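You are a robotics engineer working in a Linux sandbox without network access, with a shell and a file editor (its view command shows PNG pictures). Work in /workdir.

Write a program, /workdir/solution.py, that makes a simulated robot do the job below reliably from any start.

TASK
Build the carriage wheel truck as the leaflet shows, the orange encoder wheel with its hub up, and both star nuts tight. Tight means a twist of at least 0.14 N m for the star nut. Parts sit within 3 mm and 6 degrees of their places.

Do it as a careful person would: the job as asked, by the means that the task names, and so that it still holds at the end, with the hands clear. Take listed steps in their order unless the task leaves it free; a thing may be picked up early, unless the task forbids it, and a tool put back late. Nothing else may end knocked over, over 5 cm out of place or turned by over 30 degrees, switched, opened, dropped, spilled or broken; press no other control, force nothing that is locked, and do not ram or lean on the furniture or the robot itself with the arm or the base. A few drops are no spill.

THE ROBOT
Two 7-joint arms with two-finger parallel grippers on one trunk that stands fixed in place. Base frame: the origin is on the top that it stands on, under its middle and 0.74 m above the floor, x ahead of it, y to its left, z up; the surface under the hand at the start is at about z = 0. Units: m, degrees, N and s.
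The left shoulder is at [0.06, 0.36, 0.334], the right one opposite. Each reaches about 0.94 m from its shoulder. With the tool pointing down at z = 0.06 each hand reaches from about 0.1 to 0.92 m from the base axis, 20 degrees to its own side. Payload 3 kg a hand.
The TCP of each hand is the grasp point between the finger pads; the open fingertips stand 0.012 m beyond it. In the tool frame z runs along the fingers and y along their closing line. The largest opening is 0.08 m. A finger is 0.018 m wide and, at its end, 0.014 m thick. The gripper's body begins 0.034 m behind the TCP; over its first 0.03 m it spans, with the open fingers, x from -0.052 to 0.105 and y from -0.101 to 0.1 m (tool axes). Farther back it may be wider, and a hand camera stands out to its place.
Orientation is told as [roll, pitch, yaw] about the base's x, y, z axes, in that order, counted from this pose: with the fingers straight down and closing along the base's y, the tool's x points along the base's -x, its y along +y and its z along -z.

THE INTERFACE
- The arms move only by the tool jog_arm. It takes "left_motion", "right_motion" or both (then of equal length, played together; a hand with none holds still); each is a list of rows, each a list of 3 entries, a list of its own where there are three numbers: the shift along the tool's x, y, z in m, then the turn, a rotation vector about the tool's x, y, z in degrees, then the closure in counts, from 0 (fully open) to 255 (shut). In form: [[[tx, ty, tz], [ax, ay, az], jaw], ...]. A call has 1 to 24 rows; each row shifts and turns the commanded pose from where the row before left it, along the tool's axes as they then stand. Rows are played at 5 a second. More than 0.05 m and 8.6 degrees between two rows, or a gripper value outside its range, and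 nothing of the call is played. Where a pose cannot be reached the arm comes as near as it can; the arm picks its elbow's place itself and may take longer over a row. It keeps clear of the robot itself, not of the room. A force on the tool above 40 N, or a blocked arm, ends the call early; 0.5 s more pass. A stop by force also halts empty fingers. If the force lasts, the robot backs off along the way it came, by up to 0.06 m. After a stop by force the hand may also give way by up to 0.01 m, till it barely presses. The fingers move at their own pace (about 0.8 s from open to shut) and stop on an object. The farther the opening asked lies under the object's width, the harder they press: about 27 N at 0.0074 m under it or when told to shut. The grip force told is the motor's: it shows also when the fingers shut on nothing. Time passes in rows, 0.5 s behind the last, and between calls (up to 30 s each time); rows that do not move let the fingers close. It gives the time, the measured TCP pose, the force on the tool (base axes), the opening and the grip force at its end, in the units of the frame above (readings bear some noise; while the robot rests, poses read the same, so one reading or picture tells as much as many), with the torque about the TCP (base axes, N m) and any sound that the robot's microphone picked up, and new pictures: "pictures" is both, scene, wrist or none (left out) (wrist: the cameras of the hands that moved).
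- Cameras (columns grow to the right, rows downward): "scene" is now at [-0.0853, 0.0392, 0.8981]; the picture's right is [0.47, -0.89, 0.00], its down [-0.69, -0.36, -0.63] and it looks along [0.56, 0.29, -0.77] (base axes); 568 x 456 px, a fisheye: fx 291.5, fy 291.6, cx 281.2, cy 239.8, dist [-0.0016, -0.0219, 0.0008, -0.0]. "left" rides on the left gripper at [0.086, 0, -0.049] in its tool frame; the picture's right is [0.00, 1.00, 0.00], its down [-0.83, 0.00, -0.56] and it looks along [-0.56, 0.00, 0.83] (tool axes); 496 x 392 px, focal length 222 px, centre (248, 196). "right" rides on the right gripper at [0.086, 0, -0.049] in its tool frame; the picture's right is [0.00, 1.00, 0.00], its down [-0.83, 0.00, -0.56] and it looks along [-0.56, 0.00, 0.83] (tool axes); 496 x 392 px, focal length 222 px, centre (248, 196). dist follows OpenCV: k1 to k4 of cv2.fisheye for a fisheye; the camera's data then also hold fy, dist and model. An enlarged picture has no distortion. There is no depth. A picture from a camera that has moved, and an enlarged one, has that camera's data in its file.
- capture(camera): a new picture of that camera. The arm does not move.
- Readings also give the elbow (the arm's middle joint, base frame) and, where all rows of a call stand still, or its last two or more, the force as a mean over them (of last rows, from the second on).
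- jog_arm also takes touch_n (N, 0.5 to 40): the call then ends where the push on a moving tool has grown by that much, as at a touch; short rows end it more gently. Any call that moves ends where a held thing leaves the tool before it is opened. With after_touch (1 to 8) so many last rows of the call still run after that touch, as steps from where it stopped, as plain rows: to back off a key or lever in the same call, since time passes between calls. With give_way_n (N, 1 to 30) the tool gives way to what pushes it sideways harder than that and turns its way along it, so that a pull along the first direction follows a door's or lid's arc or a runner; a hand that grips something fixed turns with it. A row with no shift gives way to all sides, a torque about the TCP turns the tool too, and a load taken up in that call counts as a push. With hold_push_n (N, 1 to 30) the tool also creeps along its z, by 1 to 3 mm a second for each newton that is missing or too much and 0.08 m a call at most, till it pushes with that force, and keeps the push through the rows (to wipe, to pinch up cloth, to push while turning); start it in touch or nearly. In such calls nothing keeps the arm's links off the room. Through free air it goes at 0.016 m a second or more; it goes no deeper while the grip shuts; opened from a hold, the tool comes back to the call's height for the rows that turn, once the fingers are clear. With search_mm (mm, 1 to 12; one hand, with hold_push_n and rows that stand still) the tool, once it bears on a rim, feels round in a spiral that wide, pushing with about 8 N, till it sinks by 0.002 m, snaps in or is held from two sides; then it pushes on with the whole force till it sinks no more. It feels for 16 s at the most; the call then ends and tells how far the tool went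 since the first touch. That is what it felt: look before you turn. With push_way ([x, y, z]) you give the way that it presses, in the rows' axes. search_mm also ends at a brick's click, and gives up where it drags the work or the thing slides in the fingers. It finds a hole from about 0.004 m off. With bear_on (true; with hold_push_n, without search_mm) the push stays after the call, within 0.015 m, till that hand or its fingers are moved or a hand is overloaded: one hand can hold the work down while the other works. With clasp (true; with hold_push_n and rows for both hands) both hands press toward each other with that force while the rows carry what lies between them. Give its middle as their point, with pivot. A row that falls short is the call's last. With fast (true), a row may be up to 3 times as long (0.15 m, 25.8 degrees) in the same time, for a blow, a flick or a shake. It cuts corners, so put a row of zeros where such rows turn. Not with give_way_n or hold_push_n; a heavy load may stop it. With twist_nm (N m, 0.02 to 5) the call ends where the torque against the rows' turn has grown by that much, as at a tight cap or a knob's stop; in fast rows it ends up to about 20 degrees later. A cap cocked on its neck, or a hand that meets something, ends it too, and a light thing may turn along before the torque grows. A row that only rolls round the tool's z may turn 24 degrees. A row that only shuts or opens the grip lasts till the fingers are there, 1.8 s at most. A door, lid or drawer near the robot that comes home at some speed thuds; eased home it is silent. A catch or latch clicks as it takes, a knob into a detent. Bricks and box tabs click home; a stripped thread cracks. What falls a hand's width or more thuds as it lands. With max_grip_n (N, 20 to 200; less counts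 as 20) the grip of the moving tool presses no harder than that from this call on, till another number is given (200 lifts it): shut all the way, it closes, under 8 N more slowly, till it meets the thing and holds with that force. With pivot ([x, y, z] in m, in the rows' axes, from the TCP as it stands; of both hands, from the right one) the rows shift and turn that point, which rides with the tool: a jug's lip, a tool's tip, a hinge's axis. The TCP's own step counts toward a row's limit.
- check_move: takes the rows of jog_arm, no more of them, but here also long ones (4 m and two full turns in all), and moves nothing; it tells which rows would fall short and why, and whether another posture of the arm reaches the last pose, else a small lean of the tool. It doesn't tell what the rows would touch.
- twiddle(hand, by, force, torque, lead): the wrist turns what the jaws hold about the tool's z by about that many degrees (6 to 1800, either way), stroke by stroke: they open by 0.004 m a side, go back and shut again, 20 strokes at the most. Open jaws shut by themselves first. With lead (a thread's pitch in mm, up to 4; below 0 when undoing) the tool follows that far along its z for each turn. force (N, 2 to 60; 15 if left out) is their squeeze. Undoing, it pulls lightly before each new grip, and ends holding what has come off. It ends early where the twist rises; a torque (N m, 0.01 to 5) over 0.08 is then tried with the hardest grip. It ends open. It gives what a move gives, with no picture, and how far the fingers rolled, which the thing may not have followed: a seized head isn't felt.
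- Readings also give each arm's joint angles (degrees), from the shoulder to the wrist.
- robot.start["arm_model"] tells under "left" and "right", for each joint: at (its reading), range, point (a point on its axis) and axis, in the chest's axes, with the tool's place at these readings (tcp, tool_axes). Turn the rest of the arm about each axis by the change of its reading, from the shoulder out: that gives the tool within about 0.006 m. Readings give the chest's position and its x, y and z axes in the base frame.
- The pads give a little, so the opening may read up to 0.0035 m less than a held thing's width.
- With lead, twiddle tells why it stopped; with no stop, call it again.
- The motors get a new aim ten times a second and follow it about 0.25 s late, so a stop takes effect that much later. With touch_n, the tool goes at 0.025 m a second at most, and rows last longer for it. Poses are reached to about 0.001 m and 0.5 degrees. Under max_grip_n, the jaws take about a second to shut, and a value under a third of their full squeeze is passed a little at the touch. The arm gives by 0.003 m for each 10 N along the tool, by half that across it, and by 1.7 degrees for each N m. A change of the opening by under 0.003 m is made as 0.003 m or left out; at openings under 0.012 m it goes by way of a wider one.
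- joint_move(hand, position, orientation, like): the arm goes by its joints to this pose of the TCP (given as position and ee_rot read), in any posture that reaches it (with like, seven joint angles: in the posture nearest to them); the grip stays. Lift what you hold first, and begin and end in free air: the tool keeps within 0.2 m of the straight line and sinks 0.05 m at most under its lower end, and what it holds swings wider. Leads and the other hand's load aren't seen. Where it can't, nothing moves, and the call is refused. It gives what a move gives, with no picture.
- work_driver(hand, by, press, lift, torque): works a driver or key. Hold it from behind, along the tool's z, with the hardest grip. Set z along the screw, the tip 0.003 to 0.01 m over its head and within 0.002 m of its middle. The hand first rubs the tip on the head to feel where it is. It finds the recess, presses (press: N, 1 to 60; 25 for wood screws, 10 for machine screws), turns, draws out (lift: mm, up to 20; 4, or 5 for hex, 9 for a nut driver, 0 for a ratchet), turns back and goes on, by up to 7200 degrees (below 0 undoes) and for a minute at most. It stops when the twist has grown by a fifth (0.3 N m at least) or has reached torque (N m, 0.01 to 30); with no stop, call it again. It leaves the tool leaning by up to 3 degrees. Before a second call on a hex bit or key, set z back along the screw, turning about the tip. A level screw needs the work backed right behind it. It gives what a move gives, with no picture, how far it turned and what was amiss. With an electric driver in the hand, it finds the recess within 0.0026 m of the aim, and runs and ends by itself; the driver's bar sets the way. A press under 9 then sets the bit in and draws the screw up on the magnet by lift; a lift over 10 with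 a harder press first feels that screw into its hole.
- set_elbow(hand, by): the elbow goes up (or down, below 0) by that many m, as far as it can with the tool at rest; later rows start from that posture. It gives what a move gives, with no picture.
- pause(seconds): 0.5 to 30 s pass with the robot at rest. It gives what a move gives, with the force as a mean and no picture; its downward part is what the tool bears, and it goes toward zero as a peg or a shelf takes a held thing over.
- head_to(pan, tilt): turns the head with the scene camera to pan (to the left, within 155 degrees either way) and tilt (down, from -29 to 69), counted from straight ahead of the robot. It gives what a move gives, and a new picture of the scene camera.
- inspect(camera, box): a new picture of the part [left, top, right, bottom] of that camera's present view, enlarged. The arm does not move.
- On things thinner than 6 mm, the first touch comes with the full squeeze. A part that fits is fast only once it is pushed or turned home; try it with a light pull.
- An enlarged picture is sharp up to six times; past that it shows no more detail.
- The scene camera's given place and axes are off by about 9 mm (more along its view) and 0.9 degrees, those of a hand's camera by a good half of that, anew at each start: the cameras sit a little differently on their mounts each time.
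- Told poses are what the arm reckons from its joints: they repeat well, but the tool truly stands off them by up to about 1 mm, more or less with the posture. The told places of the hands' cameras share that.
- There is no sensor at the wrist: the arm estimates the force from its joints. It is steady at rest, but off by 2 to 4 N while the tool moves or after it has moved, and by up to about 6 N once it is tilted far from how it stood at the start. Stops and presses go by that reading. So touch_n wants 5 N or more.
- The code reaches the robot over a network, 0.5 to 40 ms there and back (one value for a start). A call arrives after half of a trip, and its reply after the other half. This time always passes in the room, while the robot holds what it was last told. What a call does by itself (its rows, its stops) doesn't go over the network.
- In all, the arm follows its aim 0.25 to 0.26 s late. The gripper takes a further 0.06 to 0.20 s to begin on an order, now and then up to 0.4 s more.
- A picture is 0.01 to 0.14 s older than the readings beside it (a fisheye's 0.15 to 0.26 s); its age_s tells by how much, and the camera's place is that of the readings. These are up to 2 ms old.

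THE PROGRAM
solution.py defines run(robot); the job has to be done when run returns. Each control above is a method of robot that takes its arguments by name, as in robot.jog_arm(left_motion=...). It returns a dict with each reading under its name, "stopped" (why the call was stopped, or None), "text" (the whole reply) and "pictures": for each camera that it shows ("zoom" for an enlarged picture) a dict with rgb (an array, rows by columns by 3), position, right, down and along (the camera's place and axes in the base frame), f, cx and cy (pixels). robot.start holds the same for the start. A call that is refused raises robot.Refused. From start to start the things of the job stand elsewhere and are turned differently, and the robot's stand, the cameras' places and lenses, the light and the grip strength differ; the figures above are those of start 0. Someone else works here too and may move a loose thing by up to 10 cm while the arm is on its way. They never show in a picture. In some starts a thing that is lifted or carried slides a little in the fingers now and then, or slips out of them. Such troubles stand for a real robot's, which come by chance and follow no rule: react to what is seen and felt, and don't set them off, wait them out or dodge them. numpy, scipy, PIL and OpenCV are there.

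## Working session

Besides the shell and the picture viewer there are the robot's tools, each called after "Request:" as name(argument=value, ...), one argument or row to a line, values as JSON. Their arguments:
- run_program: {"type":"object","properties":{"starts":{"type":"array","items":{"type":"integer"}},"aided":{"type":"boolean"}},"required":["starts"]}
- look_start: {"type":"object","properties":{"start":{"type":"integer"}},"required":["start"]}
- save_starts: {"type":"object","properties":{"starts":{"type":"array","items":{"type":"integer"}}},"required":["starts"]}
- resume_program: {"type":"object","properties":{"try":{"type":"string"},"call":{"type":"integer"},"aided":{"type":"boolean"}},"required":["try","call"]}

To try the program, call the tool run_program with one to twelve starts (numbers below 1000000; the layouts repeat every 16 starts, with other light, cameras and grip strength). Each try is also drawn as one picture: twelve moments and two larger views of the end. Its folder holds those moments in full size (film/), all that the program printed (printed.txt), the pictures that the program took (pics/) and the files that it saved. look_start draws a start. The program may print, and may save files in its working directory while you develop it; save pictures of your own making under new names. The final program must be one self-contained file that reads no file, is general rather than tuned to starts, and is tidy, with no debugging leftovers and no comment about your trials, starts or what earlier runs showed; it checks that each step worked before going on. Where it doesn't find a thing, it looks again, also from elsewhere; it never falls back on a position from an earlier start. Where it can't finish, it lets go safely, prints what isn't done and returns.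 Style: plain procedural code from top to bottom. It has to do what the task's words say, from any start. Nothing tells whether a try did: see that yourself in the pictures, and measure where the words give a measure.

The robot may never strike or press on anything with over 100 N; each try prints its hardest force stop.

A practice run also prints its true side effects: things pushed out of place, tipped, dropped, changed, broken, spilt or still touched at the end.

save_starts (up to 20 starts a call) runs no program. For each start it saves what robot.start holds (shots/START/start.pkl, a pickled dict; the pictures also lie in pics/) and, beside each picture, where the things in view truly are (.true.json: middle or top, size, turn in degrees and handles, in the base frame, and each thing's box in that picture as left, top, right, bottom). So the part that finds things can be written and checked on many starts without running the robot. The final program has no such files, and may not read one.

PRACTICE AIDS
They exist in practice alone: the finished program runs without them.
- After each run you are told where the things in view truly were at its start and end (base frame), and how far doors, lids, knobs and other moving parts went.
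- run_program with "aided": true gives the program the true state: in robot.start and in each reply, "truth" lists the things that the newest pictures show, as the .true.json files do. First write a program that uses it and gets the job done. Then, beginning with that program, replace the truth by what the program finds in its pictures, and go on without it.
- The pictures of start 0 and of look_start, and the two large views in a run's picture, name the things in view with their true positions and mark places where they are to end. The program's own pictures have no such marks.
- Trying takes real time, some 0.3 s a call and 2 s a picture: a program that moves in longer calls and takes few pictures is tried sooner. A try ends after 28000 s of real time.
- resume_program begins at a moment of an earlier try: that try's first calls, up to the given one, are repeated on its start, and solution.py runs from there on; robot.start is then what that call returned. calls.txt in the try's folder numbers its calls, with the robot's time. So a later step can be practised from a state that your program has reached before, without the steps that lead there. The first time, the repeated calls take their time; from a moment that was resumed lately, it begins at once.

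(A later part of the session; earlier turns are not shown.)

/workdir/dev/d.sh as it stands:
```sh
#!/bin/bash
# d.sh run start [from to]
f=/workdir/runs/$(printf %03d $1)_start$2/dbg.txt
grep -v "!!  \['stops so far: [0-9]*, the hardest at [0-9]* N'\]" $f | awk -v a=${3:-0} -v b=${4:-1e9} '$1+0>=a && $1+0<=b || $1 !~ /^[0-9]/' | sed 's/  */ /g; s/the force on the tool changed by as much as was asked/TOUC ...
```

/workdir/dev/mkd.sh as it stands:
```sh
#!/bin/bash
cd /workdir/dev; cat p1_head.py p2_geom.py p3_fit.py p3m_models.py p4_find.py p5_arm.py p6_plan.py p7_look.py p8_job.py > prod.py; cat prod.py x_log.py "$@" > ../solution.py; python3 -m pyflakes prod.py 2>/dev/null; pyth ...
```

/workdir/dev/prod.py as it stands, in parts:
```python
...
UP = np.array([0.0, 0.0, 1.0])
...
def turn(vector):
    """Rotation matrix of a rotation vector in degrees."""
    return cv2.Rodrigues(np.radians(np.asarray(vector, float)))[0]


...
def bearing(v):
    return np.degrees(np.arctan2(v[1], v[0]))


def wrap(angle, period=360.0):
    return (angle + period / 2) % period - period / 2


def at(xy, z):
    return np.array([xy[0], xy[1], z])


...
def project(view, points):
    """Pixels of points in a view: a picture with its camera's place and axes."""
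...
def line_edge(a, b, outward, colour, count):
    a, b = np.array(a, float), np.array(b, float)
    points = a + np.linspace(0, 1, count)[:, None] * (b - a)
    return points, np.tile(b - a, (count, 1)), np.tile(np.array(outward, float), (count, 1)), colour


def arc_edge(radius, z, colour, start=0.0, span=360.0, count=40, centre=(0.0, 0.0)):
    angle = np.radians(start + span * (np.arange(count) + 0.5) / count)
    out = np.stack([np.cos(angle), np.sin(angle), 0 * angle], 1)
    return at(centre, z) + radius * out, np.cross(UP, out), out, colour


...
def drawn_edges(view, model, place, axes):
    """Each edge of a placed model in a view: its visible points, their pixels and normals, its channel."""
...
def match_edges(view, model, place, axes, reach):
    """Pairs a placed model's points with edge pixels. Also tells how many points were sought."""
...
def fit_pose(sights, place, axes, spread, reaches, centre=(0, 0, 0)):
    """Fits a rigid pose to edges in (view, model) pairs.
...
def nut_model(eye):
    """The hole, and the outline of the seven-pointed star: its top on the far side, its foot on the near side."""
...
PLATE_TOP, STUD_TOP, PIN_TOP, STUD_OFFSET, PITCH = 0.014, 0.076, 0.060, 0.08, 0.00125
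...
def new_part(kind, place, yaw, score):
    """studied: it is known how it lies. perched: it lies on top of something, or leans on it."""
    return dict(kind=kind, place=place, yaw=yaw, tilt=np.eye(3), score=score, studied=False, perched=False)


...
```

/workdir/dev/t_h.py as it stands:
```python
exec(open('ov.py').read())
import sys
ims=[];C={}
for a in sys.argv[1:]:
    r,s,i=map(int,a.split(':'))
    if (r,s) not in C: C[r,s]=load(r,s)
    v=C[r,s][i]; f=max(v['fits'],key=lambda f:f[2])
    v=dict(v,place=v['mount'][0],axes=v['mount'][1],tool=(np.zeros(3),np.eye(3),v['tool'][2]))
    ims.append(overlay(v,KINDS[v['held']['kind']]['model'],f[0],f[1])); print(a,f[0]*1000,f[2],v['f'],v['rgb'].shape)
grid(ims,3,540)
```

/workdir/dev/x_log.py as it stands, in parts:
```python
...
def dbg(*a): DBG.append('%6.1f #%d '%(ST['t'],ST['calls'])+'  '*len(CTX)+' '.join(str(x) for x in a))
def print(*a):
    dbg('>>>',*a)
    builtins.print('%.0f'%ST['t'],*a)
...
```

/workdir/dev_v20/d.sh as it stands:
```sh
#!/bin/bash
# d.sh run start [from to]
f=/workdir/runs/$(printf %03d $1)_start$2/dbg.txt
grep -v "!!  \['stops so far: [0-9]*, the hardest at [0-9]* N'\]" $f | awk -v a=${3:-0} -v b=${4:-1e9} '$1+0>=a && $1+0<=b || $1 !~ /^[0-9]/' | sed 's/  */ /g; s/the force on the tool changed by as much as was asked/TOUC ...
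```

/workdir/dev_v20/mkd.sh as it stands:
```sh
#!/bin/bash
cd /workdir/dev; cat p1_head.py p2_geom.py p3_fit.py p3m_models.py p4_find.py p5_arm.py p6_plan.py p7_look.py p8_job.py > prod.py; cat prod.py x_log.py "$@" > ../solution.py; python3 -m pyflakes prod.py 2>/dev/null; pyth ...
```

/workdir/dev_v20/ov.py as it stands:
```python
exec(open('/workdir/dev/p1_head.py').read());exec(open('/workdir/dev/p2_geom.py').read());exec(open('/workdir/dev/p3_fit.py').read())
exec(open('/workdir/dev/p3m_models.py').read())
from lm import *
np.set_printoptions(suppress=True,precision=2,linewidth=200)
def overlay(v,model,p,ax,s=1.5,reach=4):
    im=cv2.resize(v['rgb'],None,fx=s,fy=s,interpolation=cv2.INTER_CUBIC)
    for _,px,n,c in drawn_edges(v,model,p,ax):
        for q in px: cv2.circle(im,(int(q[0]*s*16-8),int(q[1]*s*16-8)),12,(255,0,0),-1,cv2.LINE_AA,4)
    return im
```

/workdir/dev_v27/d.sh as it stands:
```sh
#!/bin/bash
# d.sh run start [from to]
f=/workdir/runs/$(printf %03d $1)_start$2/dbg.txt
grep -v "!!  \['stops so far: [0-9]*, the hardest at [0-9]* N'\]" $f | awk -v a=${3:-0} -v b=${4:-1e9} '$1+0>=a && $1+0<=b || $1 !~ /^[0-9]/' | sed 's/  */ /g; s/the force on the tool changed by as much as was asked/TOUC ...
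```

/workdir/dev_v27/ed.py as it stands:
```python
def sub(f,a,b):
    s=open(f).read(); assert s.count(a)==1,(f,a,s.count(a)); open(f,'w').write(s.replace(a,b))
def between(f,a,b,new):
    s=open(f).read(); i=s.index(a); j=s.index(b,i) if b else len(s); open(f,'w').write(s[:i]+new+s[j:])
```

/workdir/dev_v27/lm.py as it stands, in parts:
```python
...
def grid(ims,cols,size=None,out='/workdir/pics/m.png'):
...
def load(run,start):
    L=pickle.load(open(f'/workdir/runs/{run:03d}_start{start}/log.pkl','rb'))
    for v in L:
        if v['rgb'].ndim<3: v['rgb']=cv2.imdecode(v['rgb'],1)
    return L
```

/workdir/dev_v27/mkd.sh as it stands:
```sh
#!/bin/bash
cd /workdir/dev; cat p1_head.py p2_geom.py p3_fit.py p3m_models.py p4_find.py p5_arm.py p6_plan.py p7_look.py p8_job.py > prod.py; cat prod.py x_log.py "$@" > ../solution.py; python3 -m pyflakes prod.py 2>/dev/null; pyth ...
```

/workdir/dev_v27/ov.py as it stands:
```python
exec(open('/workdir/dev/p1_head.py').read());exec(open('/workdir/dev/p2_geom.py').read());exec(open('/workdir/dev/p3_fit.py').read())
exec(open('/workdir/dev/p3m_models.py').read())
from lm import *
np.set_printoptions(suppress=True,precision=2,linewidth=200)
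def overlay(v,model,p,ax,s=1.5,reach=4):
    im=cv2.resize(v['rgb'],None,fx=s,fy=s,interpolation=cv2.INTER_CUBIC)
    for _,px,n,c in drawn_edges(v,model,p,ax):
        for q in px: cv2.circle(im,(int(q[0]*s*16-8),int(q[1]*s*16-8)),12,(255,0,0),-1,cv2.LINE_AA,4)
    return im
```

```bash
cd /workdir/dev; for s in 48 49 50 52 53 54 55 56 57 59; do W=170 ./d.sh 31 $s | awk '/pick \(.nut/{f=1} f&&/held/{printf "%s:l%s:%s ", $(NF-2) $(NF-3), $(NF-7), $NF} END{print ""}' | sed 's/sh//g' | cut -c1-260; done; W=170 ./d.sh 31 52 | grep -A22 "v136" | grep -v "aim\|goto"; python3 t_h.py 31:52:137 31:52:138 31:52:148 31:52:176 31:59:130 31:59:131
```

```text
v1110.0304:l0.3:0.91 v1120.0304:l0.5:0.93 v1130.0304:l0.5:0.88 v1150.0304:l0.8:0.92 v1410.0303:l-0.1:0.93 v1420.0303:l-0.0:0.91 v1430.0303:l-0.1:0.90 v1450.0303:l-0.2:0.91 v1460.0303:l-0.2:0.91 v1470.0303:l-0.2:0.90 v1490.0303:l-0.3:0.90 v1500.0303:l-0.3:0.89 
v1200.0308:l0.2:0.86 v1210.0308:l0.2:0.88 v1220.0308:l0.3:0.86 v1240.0307:l0.5:0.90 v1500.0305:l0.6:0.88 v1510.0305:l0.6:0.89 v1520.0305:l0.5:0.88 v1540.0305:l0.8:0.82 
v1100.031:l0.4:0.91 v1110.031:l0.6:0.92 v1120.031:l0.6:0.90 v1140.031:l0.9:0.92 v1410.031:l0.6:0.88 v1420.031:l0.8:0.88 v1430.031:l0.8:0.87 v1450.031:l1.3:0.89 
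v1050.0309:l0.2:0.87 v1060.0309:l0.3:0.87 v1070.0309:l0.3:0.79 v1090.0307:l0.5:0.84 v1360.0309:l44.9:0.59 v137:lskew:0.47 v1380.0309:l44.7:0.48 v1400.0307:l44.2:0.46 v1410.0307:l43.9:0.47 v1420.0307:l43.6:0.50 v1440.0307:l43.4:0.42 v1450.0307:l43.4:0.42 v1460.
v940.0311:l0.6:0.81 v950.0311:l0.7:0.82 v960.0311:l0.8:0.78 v980.031:l1.4:0.76 v1240.031:l0.6:0.77 v1250.031:l0.8:0.80 v1260.031:l0.8:0.78 v1280.031:l1.5:0.83 
v1810.0312:l15.4:0.84 v1820.0312:l15.4:0.88 v1830.0312:l15.3:0.90 v1850.0312:l15.6:0.88 v2110.0312:l0.9:0.85 v2120.0312:l1.1:0.78 v2130.0312:l1.2:0.79 v2150.031:l2.1:0.84 
v990.0312:l0.4:0.82 v1000.0312:l0.5:0.83 v1010.0312:l0.5:0.80 v1030.0312:l0.7:0.86 v1310.0307:l0.6:0.91 v1320.0307:l0.8:0.87 v1330.0307:l0.8:0.89 v1350.0307:l1.3:0.87 
v2040.0304:l0.5:0.79 v2050.0304:l0.6:0.80 v2060.0304:l0.6:0.81 v2080.0304:l1.1:0.83 v2340.0308:l0.5:0.80 v2350.0308:l0.6:0.81 v2360.0304:l0.7:0.83 v2380.0304:l1.1:0.84 
v1100.0313:l0.5:0.78 v1110.0313:l0.6:0.82 v1120.0313:l0.7:0.81 v1140.0313:l1.2:0.81 v1410.0307:l0.3:0.93 v1420.0307:l0.5:0.88 v1430.0307:l0.5:0.86 v1450.0304:l0.7:0.85 
v930.0302:l0.6:0.83 v940.0302:l0.7:0.84 v950.0302:l0.7:0.82 v970.0302:l1.0:0.79 v1230.031:l14.9:0.84 v1240.031:l14.8:0.84 v1250.031:l14.6:0.83 v1270.031:l14.2:0.89 v1280.031:l13.9:0.81 v1290.031:l13.8:0.86 v131:lskew:0.83 v1320.031:l7.3:0.84 v1330.031:l7.3:0.8
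 765.6 #731 held True [-10.79 0.03 16.37] lean 44.9 skew 0.74 w 0.0309 v136 sh 0.59
 767.7 #734 put_on right ('nut', 1)
 767.7 #734 thread_on right ('nut', 1)
 771.1 #738 held True [-8.5 0.37 15.15] lean 44.9 skew 0.61 w 0.0309 v137 sh 0.31 0.47
 776.7 #741 held True [-8.57 0.28 15.24] lean 44.7 skew 0.50 w 0.0309 v138 sh 0.48
 776.7 #742 stays True [ 0.08 -0.24 -0.12] v139 sh 0.64
 792.1 #759 !! ['row 3 (right hand): TOUCH'] [('[298.1 188.4 94.4 y81.6 l44.8]', 0.0309, [1.9, 1.2, -2.6])]
 793.5 #760 !! ['row 3 (right hand): TOUCH'] [('[298.3 188.4 90.4 y81.5 l44.8]', 0.0307, [0.9, -0.4, -1.0])]
 794.7 #761 !! ['row 2 (right hand): TOUCH'] [('[298.3 188.4 90.4 y81.5 l44.8]', 0.0307, [1.2, -0.3, -1.2])]
 794.7 #761 lowered [298.3 188.4 90.4 y81.5 l44.8] to 86.1
 795.8 #763 held True [-8.56 0.23 15.5 ] lean 44.2 skew 0.72 w 0.0307 v140 sh 0.46
 798.2 #766 held True [-8.66 0.13 15.8 ] lean 43.9 skew 0.59 w 0.0307 v141 sh 0.47
 800.0 #769 held True [-8.42 0.13 15.62] lean 43.6 skew -0.00 w 0.0307 v142 sh 0.50
 800.0 #770 stays True [-0.05 -0.26 -0.22] v143 sh 0.62
 813.5 #785 !! ['row 3 (right hand): TOUCH'] [('[298.3 190.0 95.9 y81.5 l43.9]', 0.0307, [0.8, 0.3, -1.3])]
 813.5 #785 lowered [298.3 190.0 95.9 y81.5 l43.9] to 86.5
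 814.6 #787 held True [-8.12 0.24 15.73] lean 43.4 skew -0.02 w 0.0307 v144 sh 0.42
 817.0 #790 held True [-8.06 0.19 15.71] lean 43.4 skew -0.26 w 0.0307 v145 sh 0.42
 818.9 #793 held True [-8.07 0.28 15.72] lean 43.4 skew -0.41 w 0.0307 v146 sh 0.47
 818.9 #794 stays True [ 0.02 -0.09 -0.21] v147 sh 0.61
31:52:137 [-8.5   0.37 15.15] 0.4666666666666667 836.5 (392, 496, 3)
31:52:138 [-8.57  0.28 15.24] 0.4777777777777778 820.7 (392, 496, 3)
31:52:148 [-9.45 -0.19 17.67] 0.5208333333333334 836.5 (392, 496, 3)
31:52:176 [-7.41  0.03 19.  ] 0.6777777777777778 820.7 (392, 496, 3)
31:59:130 [257.92  37.93   0.39] 0.5591397849462365 221.9 (392, 496, 3)
31:59:131 [-2.72 -0.05 18.29] 0.8333333333333334 737.3 (392, 496, 3)
```

View /workdir/pics/m.png

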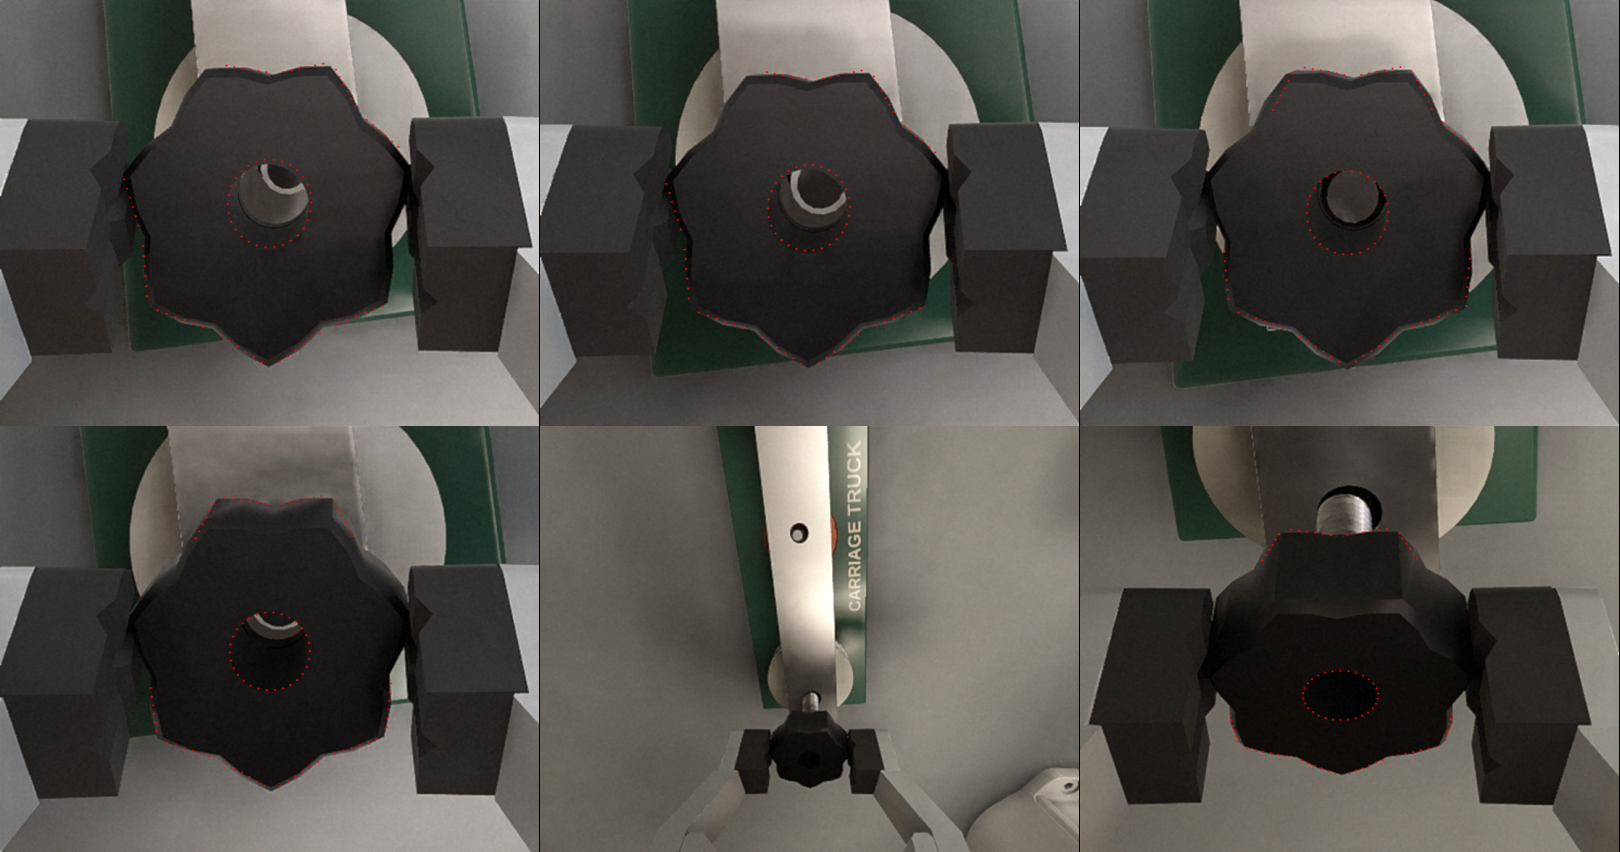

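```bash
cd /workdir/dev; cp -r /workdir/dev /workdir/dev_v31; cat > /tmp/e.py <<'E'
from ed import *
between('p3m_models.py','def rolling_spacer_model','def wheel_model','')
between('p3m_models.py','def nut_model','PLATE_TOP, STUD_TOP','''def nut_model(eye):
    """The hole, from below also the collar, and of each flank of the seven-pointed star the end that stands out more."""
    edges = [arc_edge(0.0043, 0.016 * (eye[2] > 0), "dark", count=30)]
    if eye[2] < 0:
        edges.append(arc_edge(0.0095, 0.0, "any", count=30))
    for tip in np.arange(7) * 360 / 7:
        for valley in (tip - 180 / 7, tip + 180 / 7):
            a, b = turn([0, 0, tip])[:, 0], turn([0, 0, valley])[:, 0]
            if abs(eye[2]) > 4 * np.hypot(*eye[:2]) or not 55 < abs(wrap(bearing(a + b) - bearing(eye))) < 105:
                ends = [(0.01587 * a + 0.0155 * UP, 0.01348 * b + 0.0155 * UP),
                        (0.01556 * a + 0.004 * UP, 0.01276 * b + 0.004 * UP)]
                p, q = max(ends, key=lambda end: (sum(end) / 2 - eye) @ (a + b) / abs(end[0][2] - eye[2]))
                edges.append(line_edge(0.85 * p + 0.15 * q, 0.15 * p + 0.85 * q, a + b, "dark", 6))
    return edges


def outline_model(kind):
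    """The rough outline of a round part from any side."""
    drums, colour = KINDS[kind]["drums"], KINDS[kind]["colour"]

    def model(eye):
        edges, near = [], bearing(eye)
        for radius, low, high in drums:
            half = np.degrees(np.arccos(radius / max(radius, np.hypot(*eye[:2]))))
            for z, way in ((low, -1), (high, 1)):
                start, span = (near + half, 360 - 2 * half) if way * (eye[2] - z) > 0 else (near - half, 2 * half)
                points, tangents, out, _ = arc_edge(radius, z, colour, start, span, int(span * radius * 15))
                edges.append((points, tangents, out + way * UP))
            for out in (turn([0, 0, near + side])[:, 0] for side in (-half, half) if half):
                edges.append(line_edge(radius * out + low * UP, radius * out + high * UP, out, colour, 8)[:3])
        points, tangents, outward = (np.vstack(column) for column in zip(*edges))
        rays = points + np.linspace(-0.2, 0.2, 81)[:, None, None] * (points - eye)
        r, z = np.hypot(rays[..., 0], rays[..., 1]), rays[..., 2]
        free = ~np.any([(r < radius - 0.0005) & (z > low + 0.0003) & (z < high - 0.0003) for radius, low, high in drums], (0, 1))
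        return [(points[free], tangents[free], outward[free], colour)]
    return model


# half: half the length and width. width: where it is gripped. shelf: the fingertips stay above this.
# drums: radius, low and high end of its round pieces. rests: the tilts at which it may come to rest after a fall.
KINDS = {
    "spacer": dict(half=(0.009, 0.009), height=0.010, width=0.018, shelf=0.0, model=spacer_model,
                   drums=[(0.009, 0.0, 0.01)], colour="warm", rests=(90,)),
    "wheel": dict(half=(0.026, 0.026), height=0.018, width=0.052, shelf=0.0, model=wheel_model,
                  drums=[(0.0257, 0.0, 0.018)], colour="any", rests=(90,)),
    "encoder": dict(half=(0.0196, 0.0196), height=0.025, width=0.016, shelf=0.011, model=encoder_model,
                    drums=[(0.0184, 0.0, 0.011), (0.008, 0.011, 0.025)], colour="warm", rests=(127, 180)),
    "bar": dict(half=(0.098, 0.013), height=0.010, width=0.026, shelf=0.0, model=bar_model, rests=()),
    "nut": dict(half=(0.016, 0.016), height=0.016, width=0.032, shelf=0.003, model=nut_model,
                drums=[(0.0148, 0.0035, 0.016), (0.0095, 0.0, 0.0035)], colour="dark", rests=(90, 180)),
}
''')
between('p7_look.py','def fit_fallen','def forget','''def upright_fits(view, part):
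    """Fits of a part as lying flat and as perched on something: share, place, axes, and whether it is perched."""
    shape, place = KINDS[part["kind"]], part["place"]
    spins = {"nut": np.arange(0, 51, 10.3), "bar": np.arange(-3, 3.1, 1.5)}.get(part["kind"], [0])
    for angle, perched in ((0, False), (0, True), (12, True), (24, True), (36, True)):
        tilts = [turn(angle * turn([0, 0, part["yaw"] + way])[:, 0]) for way in range(0, 360 if angle else 1, 45)]
        lifted = place + shape["half"][0] * np.sin(np.radians(angle)) * UP
        poses = [(lifted, tilt @ turn([0, 0, part["yaw"] + spin])) for tilt in tilts for spin in spins]
        found, axes, share = fit_part(view, shape["model"], poses, 0.012, perched)
        if not perched or found[2] > place[2] + 0.002:
            yield share - 0.1 * perched, found, axes, perched


def overturned_fits(view, part):
    """Fits of a part as lying on its side or upside down: share, the middle of its widest piece, and its axis."""
    kind, shape = part["kind"], KINDS[part["kind"]]
    for angle in shape["rests"]:
        sin, cos = np.sin(np.radians(angle)), np.cos(np.radians(angle))
        middle = np.mean(shape["drums"][0][1:]) * UP
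        height = max(radius * sin + (middle[2] - high) * cos for radius, _, high in shape["drums"])
        star = kind == "nut" and angle == 180
        turns = [turn([0, 0, yaw]) @ turn([0, angle, 0]) for yaw in (range(0, 51, 6) if angle == 180 else range(0, 360, 10))]
        poses = [(part["place"] + height * UP - axes @ middle, axes) for axes in turns]
        place, axes, share = fit_part(view, nut_model if star else outline_model(kind), poses, shape["half"][0] + 0.003, False)
        yield share, place + axes @ middle, axes[:, 2]


''')
E
python3 /tmp/e.py; ./mkd.sh; cat > t_f.py <<'E'
import sys
exec(open('prod.py').read());from lm import *
np.set_printoptions(suppress=True,precision=2,linewidth=200)
def overlay(v,model,p,ax,s=1.5):
    im=cv2.resize(v['rgb'],None,fx=s,fy=s,interpolation=cv2.INTER_CUBIC)
    for _,px,n,c in drawn_edges(v,model,p,ax):
        for q in px: cv2.circle(im,(int(q[0]*s*16-8),int(q[1]*s*16-8)),12,(255,0,0),-1,cv2.LINE_AA,4)
    return im
_fp=fit_part;F=[]
def fit_part(view,model,*a):
    r=_fp(view,model,*a);F.append((r[2],model,r[0],r[1]));return r
ims=[];C={}
for a in sys.argv[1:]:
    r,s,i,kind,x,y,*z=a.split(':');r,s,i=int(r),int(s),int(i)
    if (r,s) not in C: C[r,s]=load(r,s)
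    v=C[r,s][i];F.clear()
    p=new_part(kind,np.array([float(x),float(y),float(z[0]) if z else 0])/1000,0,2)
    u=list(upright_fits(v,p));n=len(F);o=list(overturned_fits(v,p))
    print(a,'up',['%.2f'%f[0] for f in u],'over',[('%.2f'%f[0],(f[1]*1000).round(1),f[2].round(2)) for f in o])
    ims.append(overlay(v,*max(F[n:],key=first)[1:]))
grid(ims,3,540)
E
export OMP_NUM_THREADS=1; W=170 ./d.sh 29 37 | grep "v159\|v163\|v174"; W=170 ./d.sh 30 38 | grep "studied"; grep -h "topple" -B3 ../runs/0{28,29,30,31}_start*/dbg.txt | grep -c topple; grep -H -A12 "topple" ../runs/0{28,29,30,31}_start*/dbg.txt | grep "studied" | cut -c1-170 | head
```

```text
1677 prod.py
 732.4 #830 studied nut [342.89 -22.8 0.03] up [0. 0. 1.] False v159 0.69 0.69 0.71 0.62 0.61
 751.7 #844 part False nut [345.03 -22.93 -0.1 ] 22.4 v163 sh 0.41
 818.6 #908 studied nut [361.02 119.51 0.03] up [ 0. -0. 1.] False v174 0.69 0.71 0.72 0.69 0.69
 68.7 #68 studied spacer [280.26 230.67 -0.09] up [-0. -0. 1.] False v13 0.95 0.96 0.97 0.96 0.55
 80.4 #76 studied spacer [ 449.89 -156.28 -0.16] up [0. 0. 1.] False v14 0.96 0.97 0.99 0.96 0.74
 83.8 #80 studied spacer [ 399.41 -104.84 -0.1 ] up [-0. 0. 1.] False v15 0.92 0.92 0.92 0.74 0.51
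 100.4 #97 studied spacer [224. -18.4 0. ] up [0. 0. 1.] False v18 
 113.6 #105 studied spacer [280.31 230.36 -0.08] up [ 0. -0. 1.] False v19 0.88 0.94 0.90 0.91 0.53
 125.5 #113 studied spacer [ 450.01 -156.53 -0.18] up [0. 0. 1.] False v20 0.86 0.88 0.88 0.74 0.51
 179.5 #174 studied spacer [ 398.74 -104.77 -0.19] up [-0. 0. 1.] False v32 0.88 0.91 0.90 0.73 0.50
 182.8 #178 studied spacer [232.28 -6.69 -0.09] up [-0. -0. 1.] False v33 0.92 0.91 0.90 0.94 0.79
 296.2 #307 studied wheel [ 188.03 -125.12 -0.05] up [ 0. -0. 1.] False v58 0.94 0.83 0.93 0.64 0.59
 300.9 #311 studied wheel [217.65 -15.13 6.89] up [-0.21 -0.17 0.96] True v59 0.42 0.98 0.98 0.98 0.98
 345.4 #361 studied wheel [ 188.42 -125.27 -0.17] up [-0. -0. 1.] False v71 0.95 0.97 0.83 0.78 0.67
 407.7 #427 studied spacer [233.39 -0.56 -0.12] up [-0. -0. 1.] False v83 1.00 1.00 1.00 1.00 0.86
 410.8 #431 studied spacer [280.68 230.73 -0.11] up [-0. -0. 1.] False v84 1.00 1.00 1.00 0.94 0.82
 456.3 #475 studied spacer [234.19 -1.52 -0.07] up [0. 0. 1.] False v92 0.91 0.92 0.92 0.74 0.88
 461.2 #479 studied spacer [ 540.29 -201.24 -0.04] up [0. 0. 1.] False v93 0.78 0.78 0.78 0.72 0.48
 532.9 #561 studied spacer [519.96 84.18 -0.14] up [0. 0. 1.] False v111 0.96 0.99 0.97 0.92 0.78
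 687.1 #725 studied bar [370.07 -29.69 0.09] up [ 0. -0. 1.] False v142 1.00 1.00 1.00 0.96 0.62
 732.7 #768 studied bar [429.8 -70.46 0.08] up [ 0. -0. 1.] False v152 1.00 1.00 1.00 0.97 0.65
 868.7 #911 studied nut [ 404.16 -151.83 -0.01] up [-0. -0. 1.] False v181 0.68 0.71 0.69 0.72 0.68
 904.4 #936 studied nut [ 403.57 -151.7 0.09] up [0. 0. 1.] False v185 0.73 0.72 0.73 0.72 0.52
 967.3 #979 studied nut [ 404.32 -151.24 -0.04] up [ 0. -0. 1.] False v192 0.73 0.77 0.72 0.64 0.63
62
../runs/030_start38/dbg.txt- 100.4 #97     studied spacer [224.  -18.4   0. ] up [0. 0. 1.] False v18 
../runs/030_start38/dbg.txt- 113.6 #105     studied spacer [280.31 230.36  -0.08] up [ 0. -0.  1.] False v19 0.88 0.94 0.90 0.91 0.53
../runs/030_start38/dbg.txt- 125.5 #113     studied spacer [ 450.01 -156.53   -0.18] up [0. 0. 1.] False v20 0.86 0.88 0.88 0.74 0.51
../runs/030_start39/dbg.txt-  62.8 #63     studied spacer [451.9  85.7   0. ] up [0. 0. 1.] False v12 
../runs/030_start39/dbg.txt-  72.3 #70     studied spacer [ 28.31 -86.23  -0.17] up [-0.  0.  1.] False v13 0.77 0.85 0.85 0.83 0.52
../runs/030_start39/dbg.txt-  77.4 #74     studied spacer [ 86.68 119.51  -0.18] up [-0. -0.  1.] False v14 0.82 0.87 0.87 0.85 0.56
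../runs/030_start39/dbg.txt-  87.4 #84     studied spacer [452.72  85.08   0.  ] up [0. 0. 1.] False v17 
../runs/030_start39/dbg.txt-  92.1 #88     studied spacer [324.58 243.35  -0.17] up [ 0. -0.  1.] False v18 0.82 0.82 0.82 0.77 0.50
../runs/030_start39/dbg.txt- 103.6 #98     studied spacer [451.72  85.33   0.  ] up [0. 0. 1.] False v21 
../runs/030_start39/dbg.txt- 168.6 #188     studied spacer [452.53  84.65   0.  ] up [0. 0. 1.] False v35 Traceback (most recent call last):
  File "/tmp/e.py", line 1, in <module>
    from ed import *
ModuleNotFoundError: No module named 'ed'
grep: ../runs/028_start*/dbg.txt: No such file or directory
grep: ../runs/028_start*/dbg.txt: No such file or directory
```

```bash
cd /workdir/dev; export OMP_NUM_THREADS=1; PYTHONPATH=. python3 /tmp/e.py; ./mkd.sh; grep -H "topple" -A14 ../runs/030_start{38,39}/dbg.txt | grep "topple\|studied" | cut -c1-140 | head -12; time python3 t_f.py 31:58:131:nut:352:266 29:37:159:nut:343:-23 29:37:174:nut:361:120 30:38:181:nut:404:-152 31:58:135:nut:350:268 31:51:78:wheel:283:-19 31:51:82:wheel:280:-15 30:38:16:spacer:224:-18 30:39:12:spacer:452:86
```

```text
1709 prod.py
../runs/030_start38/dbg.txt:  87.2 #84       topple right ('spacer', '')
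../runs/030_start38/dbg.txt- 100.4 #97     studied spacer [224.  -18.4   0. ] up [0. 0. 1.] False v18 
../runs/030_start38/dbg.txt- 113.6 #105     studied spacer [280.31 230.36  -0.08] up [ 0. -0.  1.] False v19 0.88 0.94 0.90 0.91 0.53
../runs/030_start38/dbg.txt- 125.5 #113     studied spacer [ 450.01 -156.53   -0.18] up [0. 0. 1.] False v20 0.86 0.88 0.88 0.74 0.51
../runs/030_start39/dbg.txt:  58.5 #57       topple left ('spacer', '')
../runs/030_start39/dbg.txt-  62.8 #63     studied spacer [451.9  85.7   0. ] up [0. 0. 1.] False v12 
../runs/030_start39/dbg.txt-  72.3 #70     studied spacer [ 28.31 -86.23  -0.17] up [-0.  0.  1.] False v13 0.77 0.85 0.85 0.83 0.52
../runs/030_start39/dbg.txt-  77.4 #74     studied spacer [ 86.68 119.51  -0.18] up [-0. -0.  1.] False v14 0.82 0.87 0.87 0.85 0.56
../runs/030_start39/dbg.txt:  81.7 #78       topple left ('spacer', '')
../runs/030_start39/dbg.txt-  87.4 #84     studied spacer [452.72  85.08   0.  ] up [0. 0. 1.] False v17 
../runs/030_start39/dbg.txt-  92.1 #88     studied spacer [324.58 243.35  -0.17] up [ 0. -0.  1.] False v18 0.82 0.82 0.82 0.77 0.50
../runs/030_start39/dbg.txt:  96.3 #92       topple left ('spacer', '')
31:58:131:nut:352:266 up ['0.69', '0.64', '0.62'] over [('0.28', array([347.3, 264.8,  14.8]), array([ 0.62,  0.78, -0.  ])), ('0.45', array([351.4, 266.4,   6.3]), array([ 0., -0., -1.]))]
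29:37:159:nut:343:-23 up ['0.70', '0.65', '0.55', '0.42'] over [('0.32', array([344.6, -26.5,  14.8]), array([-0.62,  0.78, -0.  ])), ('0.53', array([342.9, -21.2,   6.3]), array([ 0.,  0., -1.]))]
29:37:174:nut:361:120 up ['0.71', '0.57'] over [('0.31', array([361.6, 119.2,  14.9]), array([-0.54,  0.84, -0.  ])), ('0.53', array([361.4, 117.9,   6.3]), array([-0., -0., -1.]))]
30:38:181:nut:404:-152 up ['0.70', '0.63'] over [('0.32', array([ 403. , -155.3,   14.8]), array([0.35, 0.94, 0.  ])), ('0.46', array([ 405.6, -151.5,    6.3]), array([ 0., -0., -1.]))]
31:58:135:nut:350:268 up ['0.44', '0.37', '0.20', '0.41'] over [('0.28', array([346.8, 272.2,  14.8]), array([ 0.87, -0.49,  0.  ])), ('0.52', array([350.9, 266.9,   6.3]), array([ 0., -0., -1.]))]
31:51:78:wheel:283:-19 up ['0.15', '0.09', '0.26', '0.13'] over [('0.81', array([283.4, -19. ,  25.3]), array([0.88, 0.48, 0.  ]))]
31:51:82:wheel:280:-15 up ['0.26', '0.21', '0.20', '0.24'] over [('0.97', array([284. , -20.4,  25.5]), array([0.88, 0.48, 0.  ]))]
30:38:16:spacer:224:-18 up ['0.21', '0.05', '0.30'] over [('0.54', array([223.2, -18.8,   8.9]), array([-0.64, -0.76, -0.  ]))]
30:39:12:spacer:452:86 up ['0.46', '0.37', '0.13'] over [('0.65', array([452.1,  85.7,   9. ]), array([ 0.76, -0.65,  0.  ]))]
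real	0m38.851s
user	0m38.097s
sys	0m0.700s
```

View /workdir/pics/m.png

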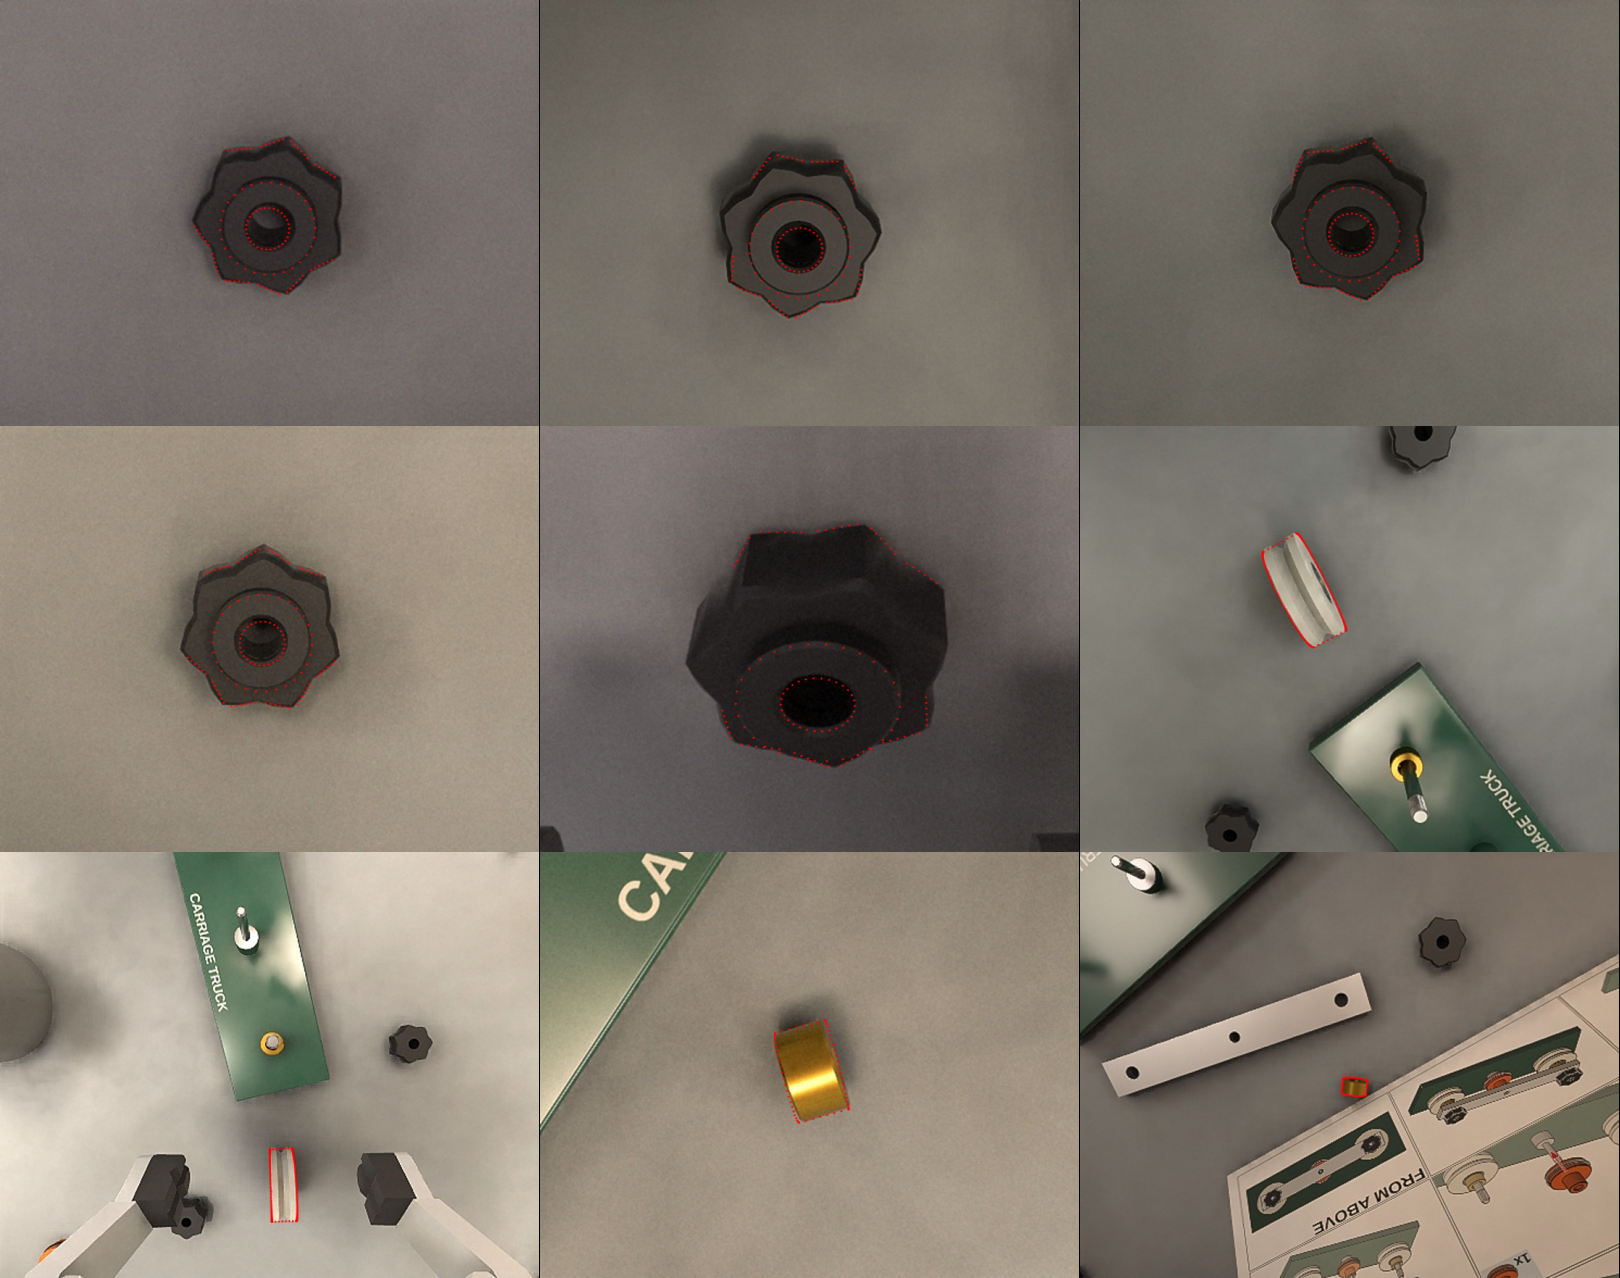

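```bash
cd /workdir/dev; export OMP_NUM_THREADS=1; cat > t_n.py <<'E'
import sys,re,glob
exec(open('prod.py').read());from lm import *
np.set_printoptions(suppress=True,precision=2,linewidth=200)
P=dict(h1=4.3,h0=4.7,rc=9.8,zc=0.3,tB=15.9,vB=13.4,zB=4.3,tC=15.87,vC=13.48,zC=15.3,tA=15.2,vA=12.7,zA=3.3,tD=15.2,vD=12.8,zD=16)
AB=[(turn([0,0,t])[:,0],turn([0,0,t+s*180/7])[:,0]) for t in np.arange(7)*360/7 for s in (-1,1)]
def mk(P):
    Q={k:v/1000 for k,v in P.items()}
    def model(eye):
        edges=[arc_edge(Q['h1'],0.016,'dark',count=30)] if eye[2]>0 else [arc_edge(Q['h0'],0,'dark',count=30),arc_edge(Q['rc'],Q['zc'],'light',count=30)]
        S=[]
        for a,b in AB:
            if abs(eye[2]) > 4 * np.hypot(*eye[:2]) or not 55 < abs(wrap(bearing(a + b) - bearing(eye))) < 105:
                ends=[(Q['t'+k]*a+Q['z'+k]*UP,Q['v'+k]*b+Q['z'+k]*UP) for k in 'ABCD']
                p, q = max(ends, key=lambda end: (sum(end) / 2 - eye) @ (a + b) / abs(end[0][2] - eye[2]))
                S.append(line_edge(0.85 * p + 0.15 * q, 0.15 * p + 0.85 * q, a + b, "dark", 6))
        return edges+[(*[np.vstack([s[i] for s in S]) for i in range(3)],'dark')]
    return model
D=[];C={}
def get(r,s,i):
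    if (r,s) not in C: C[r,s]=load(r,s)
    return C[r,s][i]
for a in '31:58:131:352:266 29:37:159:343:-23 29:37:174:361:120 30:38:181:404:-152 30:38:185:404:-152 31:58:135:350:268 31:58:134:350:268 29:37:163:345:-23 31:58:139:351:268'.split():
    r,s,i,x,y=map(int,a.split(':'));v=get(r,s,i)
    poses=[(np.array([x/1e3,y/1e3,0.016]),turn([0,0,w])@turn([0,180,0])) for w in range(0,51,4)]
    D.append([v,*fit_part(v,mk(P),poses,0.01,False)[:2],a])
for s in (48,50,53,55,59,52):
    for l in open(f'/workdir/runs/031_start{s}/dbg.txt'):
        m=re.search(r"part True nut \[(.*?)\] (\S+) v(\d+)",l)
        if m and abs(float(m.group(1).split()[2]))<3 and sum(d[3].startswith('u%d'%s) for d in D)<2:
            v=get(31,s,int(m.group(3)));D.append([v,*v['fits'][-1][:2],'u%d:%s'%(s,m.group(3))])
def score(P,refit=False):
    M=mk(P);T=[];S=[]
    for d in D:
        v,p,ax=d[:3]
        p,ax,sh=fit_pose([(v,M)],at(p,0.016*(ax[2,2]<0)),ax,[0.003,0.003,0.0004,1e-4,1e-4,4],(4,))
        (pt,h,n),so=match_edges(v,M,p,ax,3);r=((project(v,pt@ax.T+p)-h)*n).sum(1)
        T.append(np.exp(-r**2/2).sum()/so);S.append(sh)
        if refit: d[1:3]=p,ax
    return np.mean(T),np.array(S)
best,S=score(P,True);print(best,S)
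for step in (0.3,0.15,0.1):
    for k in P:
        if k in('zD',):continue
        for sg in (1,-1):
            ok=False
            while True:
                Q=dict(P);Q[k]+=sg*step;sc,S2=score(Q)
                if sc>best+5e-4: P,best,S,ok=Q,sc,S2,True
                else: break
            if ok: break
    best,S=score(P,True);print(round(best,3),S,{k:round(v,2) for k,v in P.items()},flush=True)
E
time python3 t_n.py
```

```text
0.6143613680468828 [0.46 0.47 0.5  0.45 0.49 0.6  0.57 0.39 0.54 0.89 0.89 0.88 0.69 0.89 0.41 0.86 0.91 0.86 0.79 0.78 0.81]
0.731 [0.85 0.84 0.83 0.82 0.78 0.63 0.8  0.67 0.59 0.86 0.89 0.9  0.89 0.92 0.84 0.84 0.92 0.88 0.9  0.83 0.8 ] {'h1': 4.3, 'h0': 5.3, 'rc': 9.2, 'zc': 0.9, 'tB': 15.9, 'vB': 13.4, 'zB': 4.3, 'tC': 16.17, 'vC': 13.48, 'zC': 15.3, 'tA': 14.6, 'vA': 12.7, 'zA': 3.3, 'tD': 15.5, 'vD': 12.8, 'zD': 16}
0.754 [0.88 0.86 0.83 0.82 0.77 0.64 0.75 0.65 0.63 0.88 0.9  0.94 0.89 0.94 0.9  0.88 0.94 0.94 0.9  0.87 0.82] {'h1': 4.3, 'h0': 5.15, 'rc': 9.2, 'zc': 0.9, 'tB': 15.9, 'vB': 13.25, 'zB': 4.3, 'tC': 16.17, 'vC': 13.63, 'zC': 15.15, 'tA': 14.3, 'vA': 12.7, 'zA': 3.3, 'tD': 15.35, 'vD': 12.95, 'zD': 16}
0.76 [0.89 0.86 0.83 0.74 0.8  0.65 0.74 0.66 0.64 0.88 0.9  0.93 0.9  0.93 0.92 0.87 0.95 0.96 0.91 0.87 0.82] {'h1': 4.3, 'h0': 5.15, 'rc': 9.2, 'zc': 1.0, 'tB': 15.9, 'vB': 13.25, 'zB': 4.3, 'tC': 16.17, 'vC': 13.73, 'zC': 15.15, 'tA': 14.3, 'vA': 12.7, 'zA': 3.3, 'tD': 15.35, 'vD': 12.95, 'zD': 16}
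real	0m25.382s
user	0m24.117s
sys	0m1.221s
```

```bash
cd /workdir/dev; export OMP_NUM_THREADS=1; cat > /tmp/e.py <<'E'
from ed import *
between('p3m_models.py','def nut_model','def outline_model','''def nut_model(eye):
    """The hole, from below also the collar, and the seven-pointed star: each flank where it stands out the most."""
    edges = [arc_edge(0.0043, 0.016, "dark", count=30)]
    if eye[2] < 0:
        edges = [arc_edge(0.00515, 0.0, "dark", count=30), arc_edge(0.0092, 0.001, "light", count=30)]
    levels = ((0.0159, 0.01325, 0.0043), (0.01617, 0.0137, 0.01515), (0.01535, 0.01295, 0.016))
    for tip in np.arange(7) * 360 / 7:
        for valley in (tip - 180 / 7, tip + 180 / 7):
            a, b = turn([0, 0, tip])[:, 0], turn([0, 0, valley])[:, 0]
            if abs(eye[2]) > 4 * np.hypot(*eye[:2]) or not 55 < abs(wrap(bearing(a + b) - bearing(eye))) < 105:
                p, q = max(((at(outer * a, z), at(inner * b, z)) for outer, inner, z in levels),
                           key=lambda ends: (sum(ends) / 2 - eye) @ (a + b) / abs(ends[0][2] - eye[2]))
                edges.append(line_edge(0.85 * p + 0.15 * q, 0.15 * p + 0.85 * q, a + b, "dark", 6))
    return edges


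''')
E
PYTHONPATH=. python3 /tmp/e.py; ./mkd.sh; grep -h "part True nut" ../runs/031_start{48,50,53,55,57}/dbg.txt | awk '$8<3 && $8>-3' | cut -c1-90 | head -0; L=""; for s in 48 50 53 55 57; do L="$L $(python3 - <<E
import re
for l in open('/workdir/runs/031_start$s/dbg.txt'):
    m=re.search(r"part True nut \[(.*?)\] (\S+) v(\d+)",l)
    if m:
        x,y,z=m.group(1).split();print('31:$s:%s:nut:%s:%s'%(m.group(3),x,y));break
E
)"; done; time python3 t_f.py 31:58:131:nut:352:266 29:37:159:nut:343:-23 29:37:174:nut:361:120 30:38:181:nut:404:-152 30:38:185:nut:404:-152 30:38:192:nut:404:-152 $L | cut -c1-230; grep -h "studied nut" ../runs/0*/dbg.txt | cut -c1-150
```

```text
1709 prod.py
31:58:131:nut:352:266 up ['0.80'] over [('0.28', array([347.3, 264.8,  14.8]), array([ 0.62,  0.78, -0.  ])), ('0.91', array([351.3, 266.8,   6.4]), array([ 0., -0., -1.]))]
29:37:159:nut:343:-23 up ['0.70'] over [('0.32', array([344.6, -26.5,  14.8]), array([-0.62,  0.78, -0.  ])), ('0.86', array([343.1, -21.5,   6.2]), array([-0.,  0., -1.]))]
29:37:174:nut:361:120 up ['0.73'] over [('0.31', array([361.6, 119.2,  14.9]), array([-0.54,  0.84, -0.  ])), ('0.83', array([361.5, 118.3,   6.3]), array([-0., -0., -1.]))]
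30:38:181:nut:404:-152 up ['0.73'] over [('0.32', array([ 403. , -155.3,   14.8]), array([0.35, 0.94, 0.  ])), ('0.84', array([ 405.2, -151.8,    6.4]), array([ 0.,  0., -1.]))]
30:38:185:nut:404:-152 up ['0.76', '0.47'] over [('0.32', array([ 404.5, -151.8,   14.8]), array([-0.89,  0.45,  0.  ])), ('0.83', array([ 404.7, -152.2,    6.4]), array([ 0., -0., -1.]))]
30:38:192:nut:404:-152 up ['0.68'] over [('0.26', array([ 412. , -149.5,   14.8]), array([0.68, 0.73, 0.  ])), ('0.76', array([ 403.2, -151.1,    6.1]), array([-0.,  0., -1.]))]
31:48:109:nut:139.05:7.96 up ['0.90'] over [('0.31', array([141.4,   5.7,  14.7]), array([-0.31,  0.95,  0.  ])), ('0.51', array([136.9,   8.9,   6.6]), array([ 0., -0., -1.]))]
31:50:108:nut:264.55:-334.2 up ['0.97', '0.33'] over [('0.27', array([ 264.5, -329.9,   14.7]), array([ 0.55, -0.84, -0.  ])), ('0.28', array([ 263.9, -337.1,    6.5]), array([ 0.,  0., -1.]))]
31:53:92:nut:439.54:-190.71 up ['0.94', '0.29'] over [('0.24', array([ 435.7, -192.3,   14.7]), array([ 1.  ,  0.02, -0.  ])), ('0.29', array([ 442.2, -189.8,    6.4]), array([ 0.,  0., -1.]))]
31:55:97:nut:444.6:-210. up ['0.86', '0.37'] over [('0.31', array([ 443. , -212.2,   14.8]), array([ 0.62,  0.79, -0.  ])), ('0.46', array([ 446.2, -208.2,    6.5]), array([ 0.,  0., -1.]))]
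31:57:108:nut:330.9:298.43 up ['0.93'] over [('0.31', array([331.2, 295.4,  14.8]), array([-0.01,  1.  , -0.  ])), ('0.34', array([331.1, 301. ,   6.7]), array([-0.,  0., -1.]))]
 732.4 #830     studied nut [342.89 -22.8    0.03] up [0. 0. 1.] False v159 0.69 0.69 0.71 0.62 0.61
 818.6 #908     studied nut [361.02 119.51   0.03] up [ 0. -0.  1.] False v174 0.69 0.71 0.72 0.69 0.69
 905.7 #989     studied nut [356.08 127.52   2.58] up [0.06 0.01 1.  ] True v189 0.66 0.80 0.80 0.79 0.47
 868.7 #911     studied nut [ 404.16 -151.83   -0.01] up [-0. -0.  1.] False v181 0.68 0.71 0.69 0.72 0.68
 904.4 #936     studied nut [ 403.57 -151.7     0.09] up [0. 0. 1.] False v185 0.73 0.72 0.73 0.72 0.52
 967.3 #979     studied nut [ 404.32 -151.24   -0.04] up [ 0. -0.  1.] False v192 0.73 0.77 0.72 0.64 0.63
 723.7 #685     studied nut [350.3  267.29   0.01] up [0. 0. 1.] False v131 0.71 0.77 0.64 0.71 0.56
 896.6 #876     studied nut [271.5  -30.57  -0.08] up [0. 0. 1.] False v166 0.70 0.71 0.77 0.67 0.60
 963.6 #942     studied nut [268.38 -30.45  -0.05] up [-0. -0.  1.] False v179 0.72 0.71 0.72 0.70 0.48
 977.7 #956     studied nut [287.45  85.39  14.  ] up [0. 0. 1.] False v183 0.21 0.20 0.26 0.27 0.29
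 997.5 #972     studied nut [267.72 -31.27  -0.07] up [ 0. -0.  1.] False v184 0.69 0.68 0.67 0.67 0.53
1061.4 #1032     studied nut [331.5  -53.56  -0.15] up [0. 0. 1.] False v195 0.67 0.76 0.76 0.69 0.56
real	1m16.998s
user	1m15.612s
sys	0m1.387s
```

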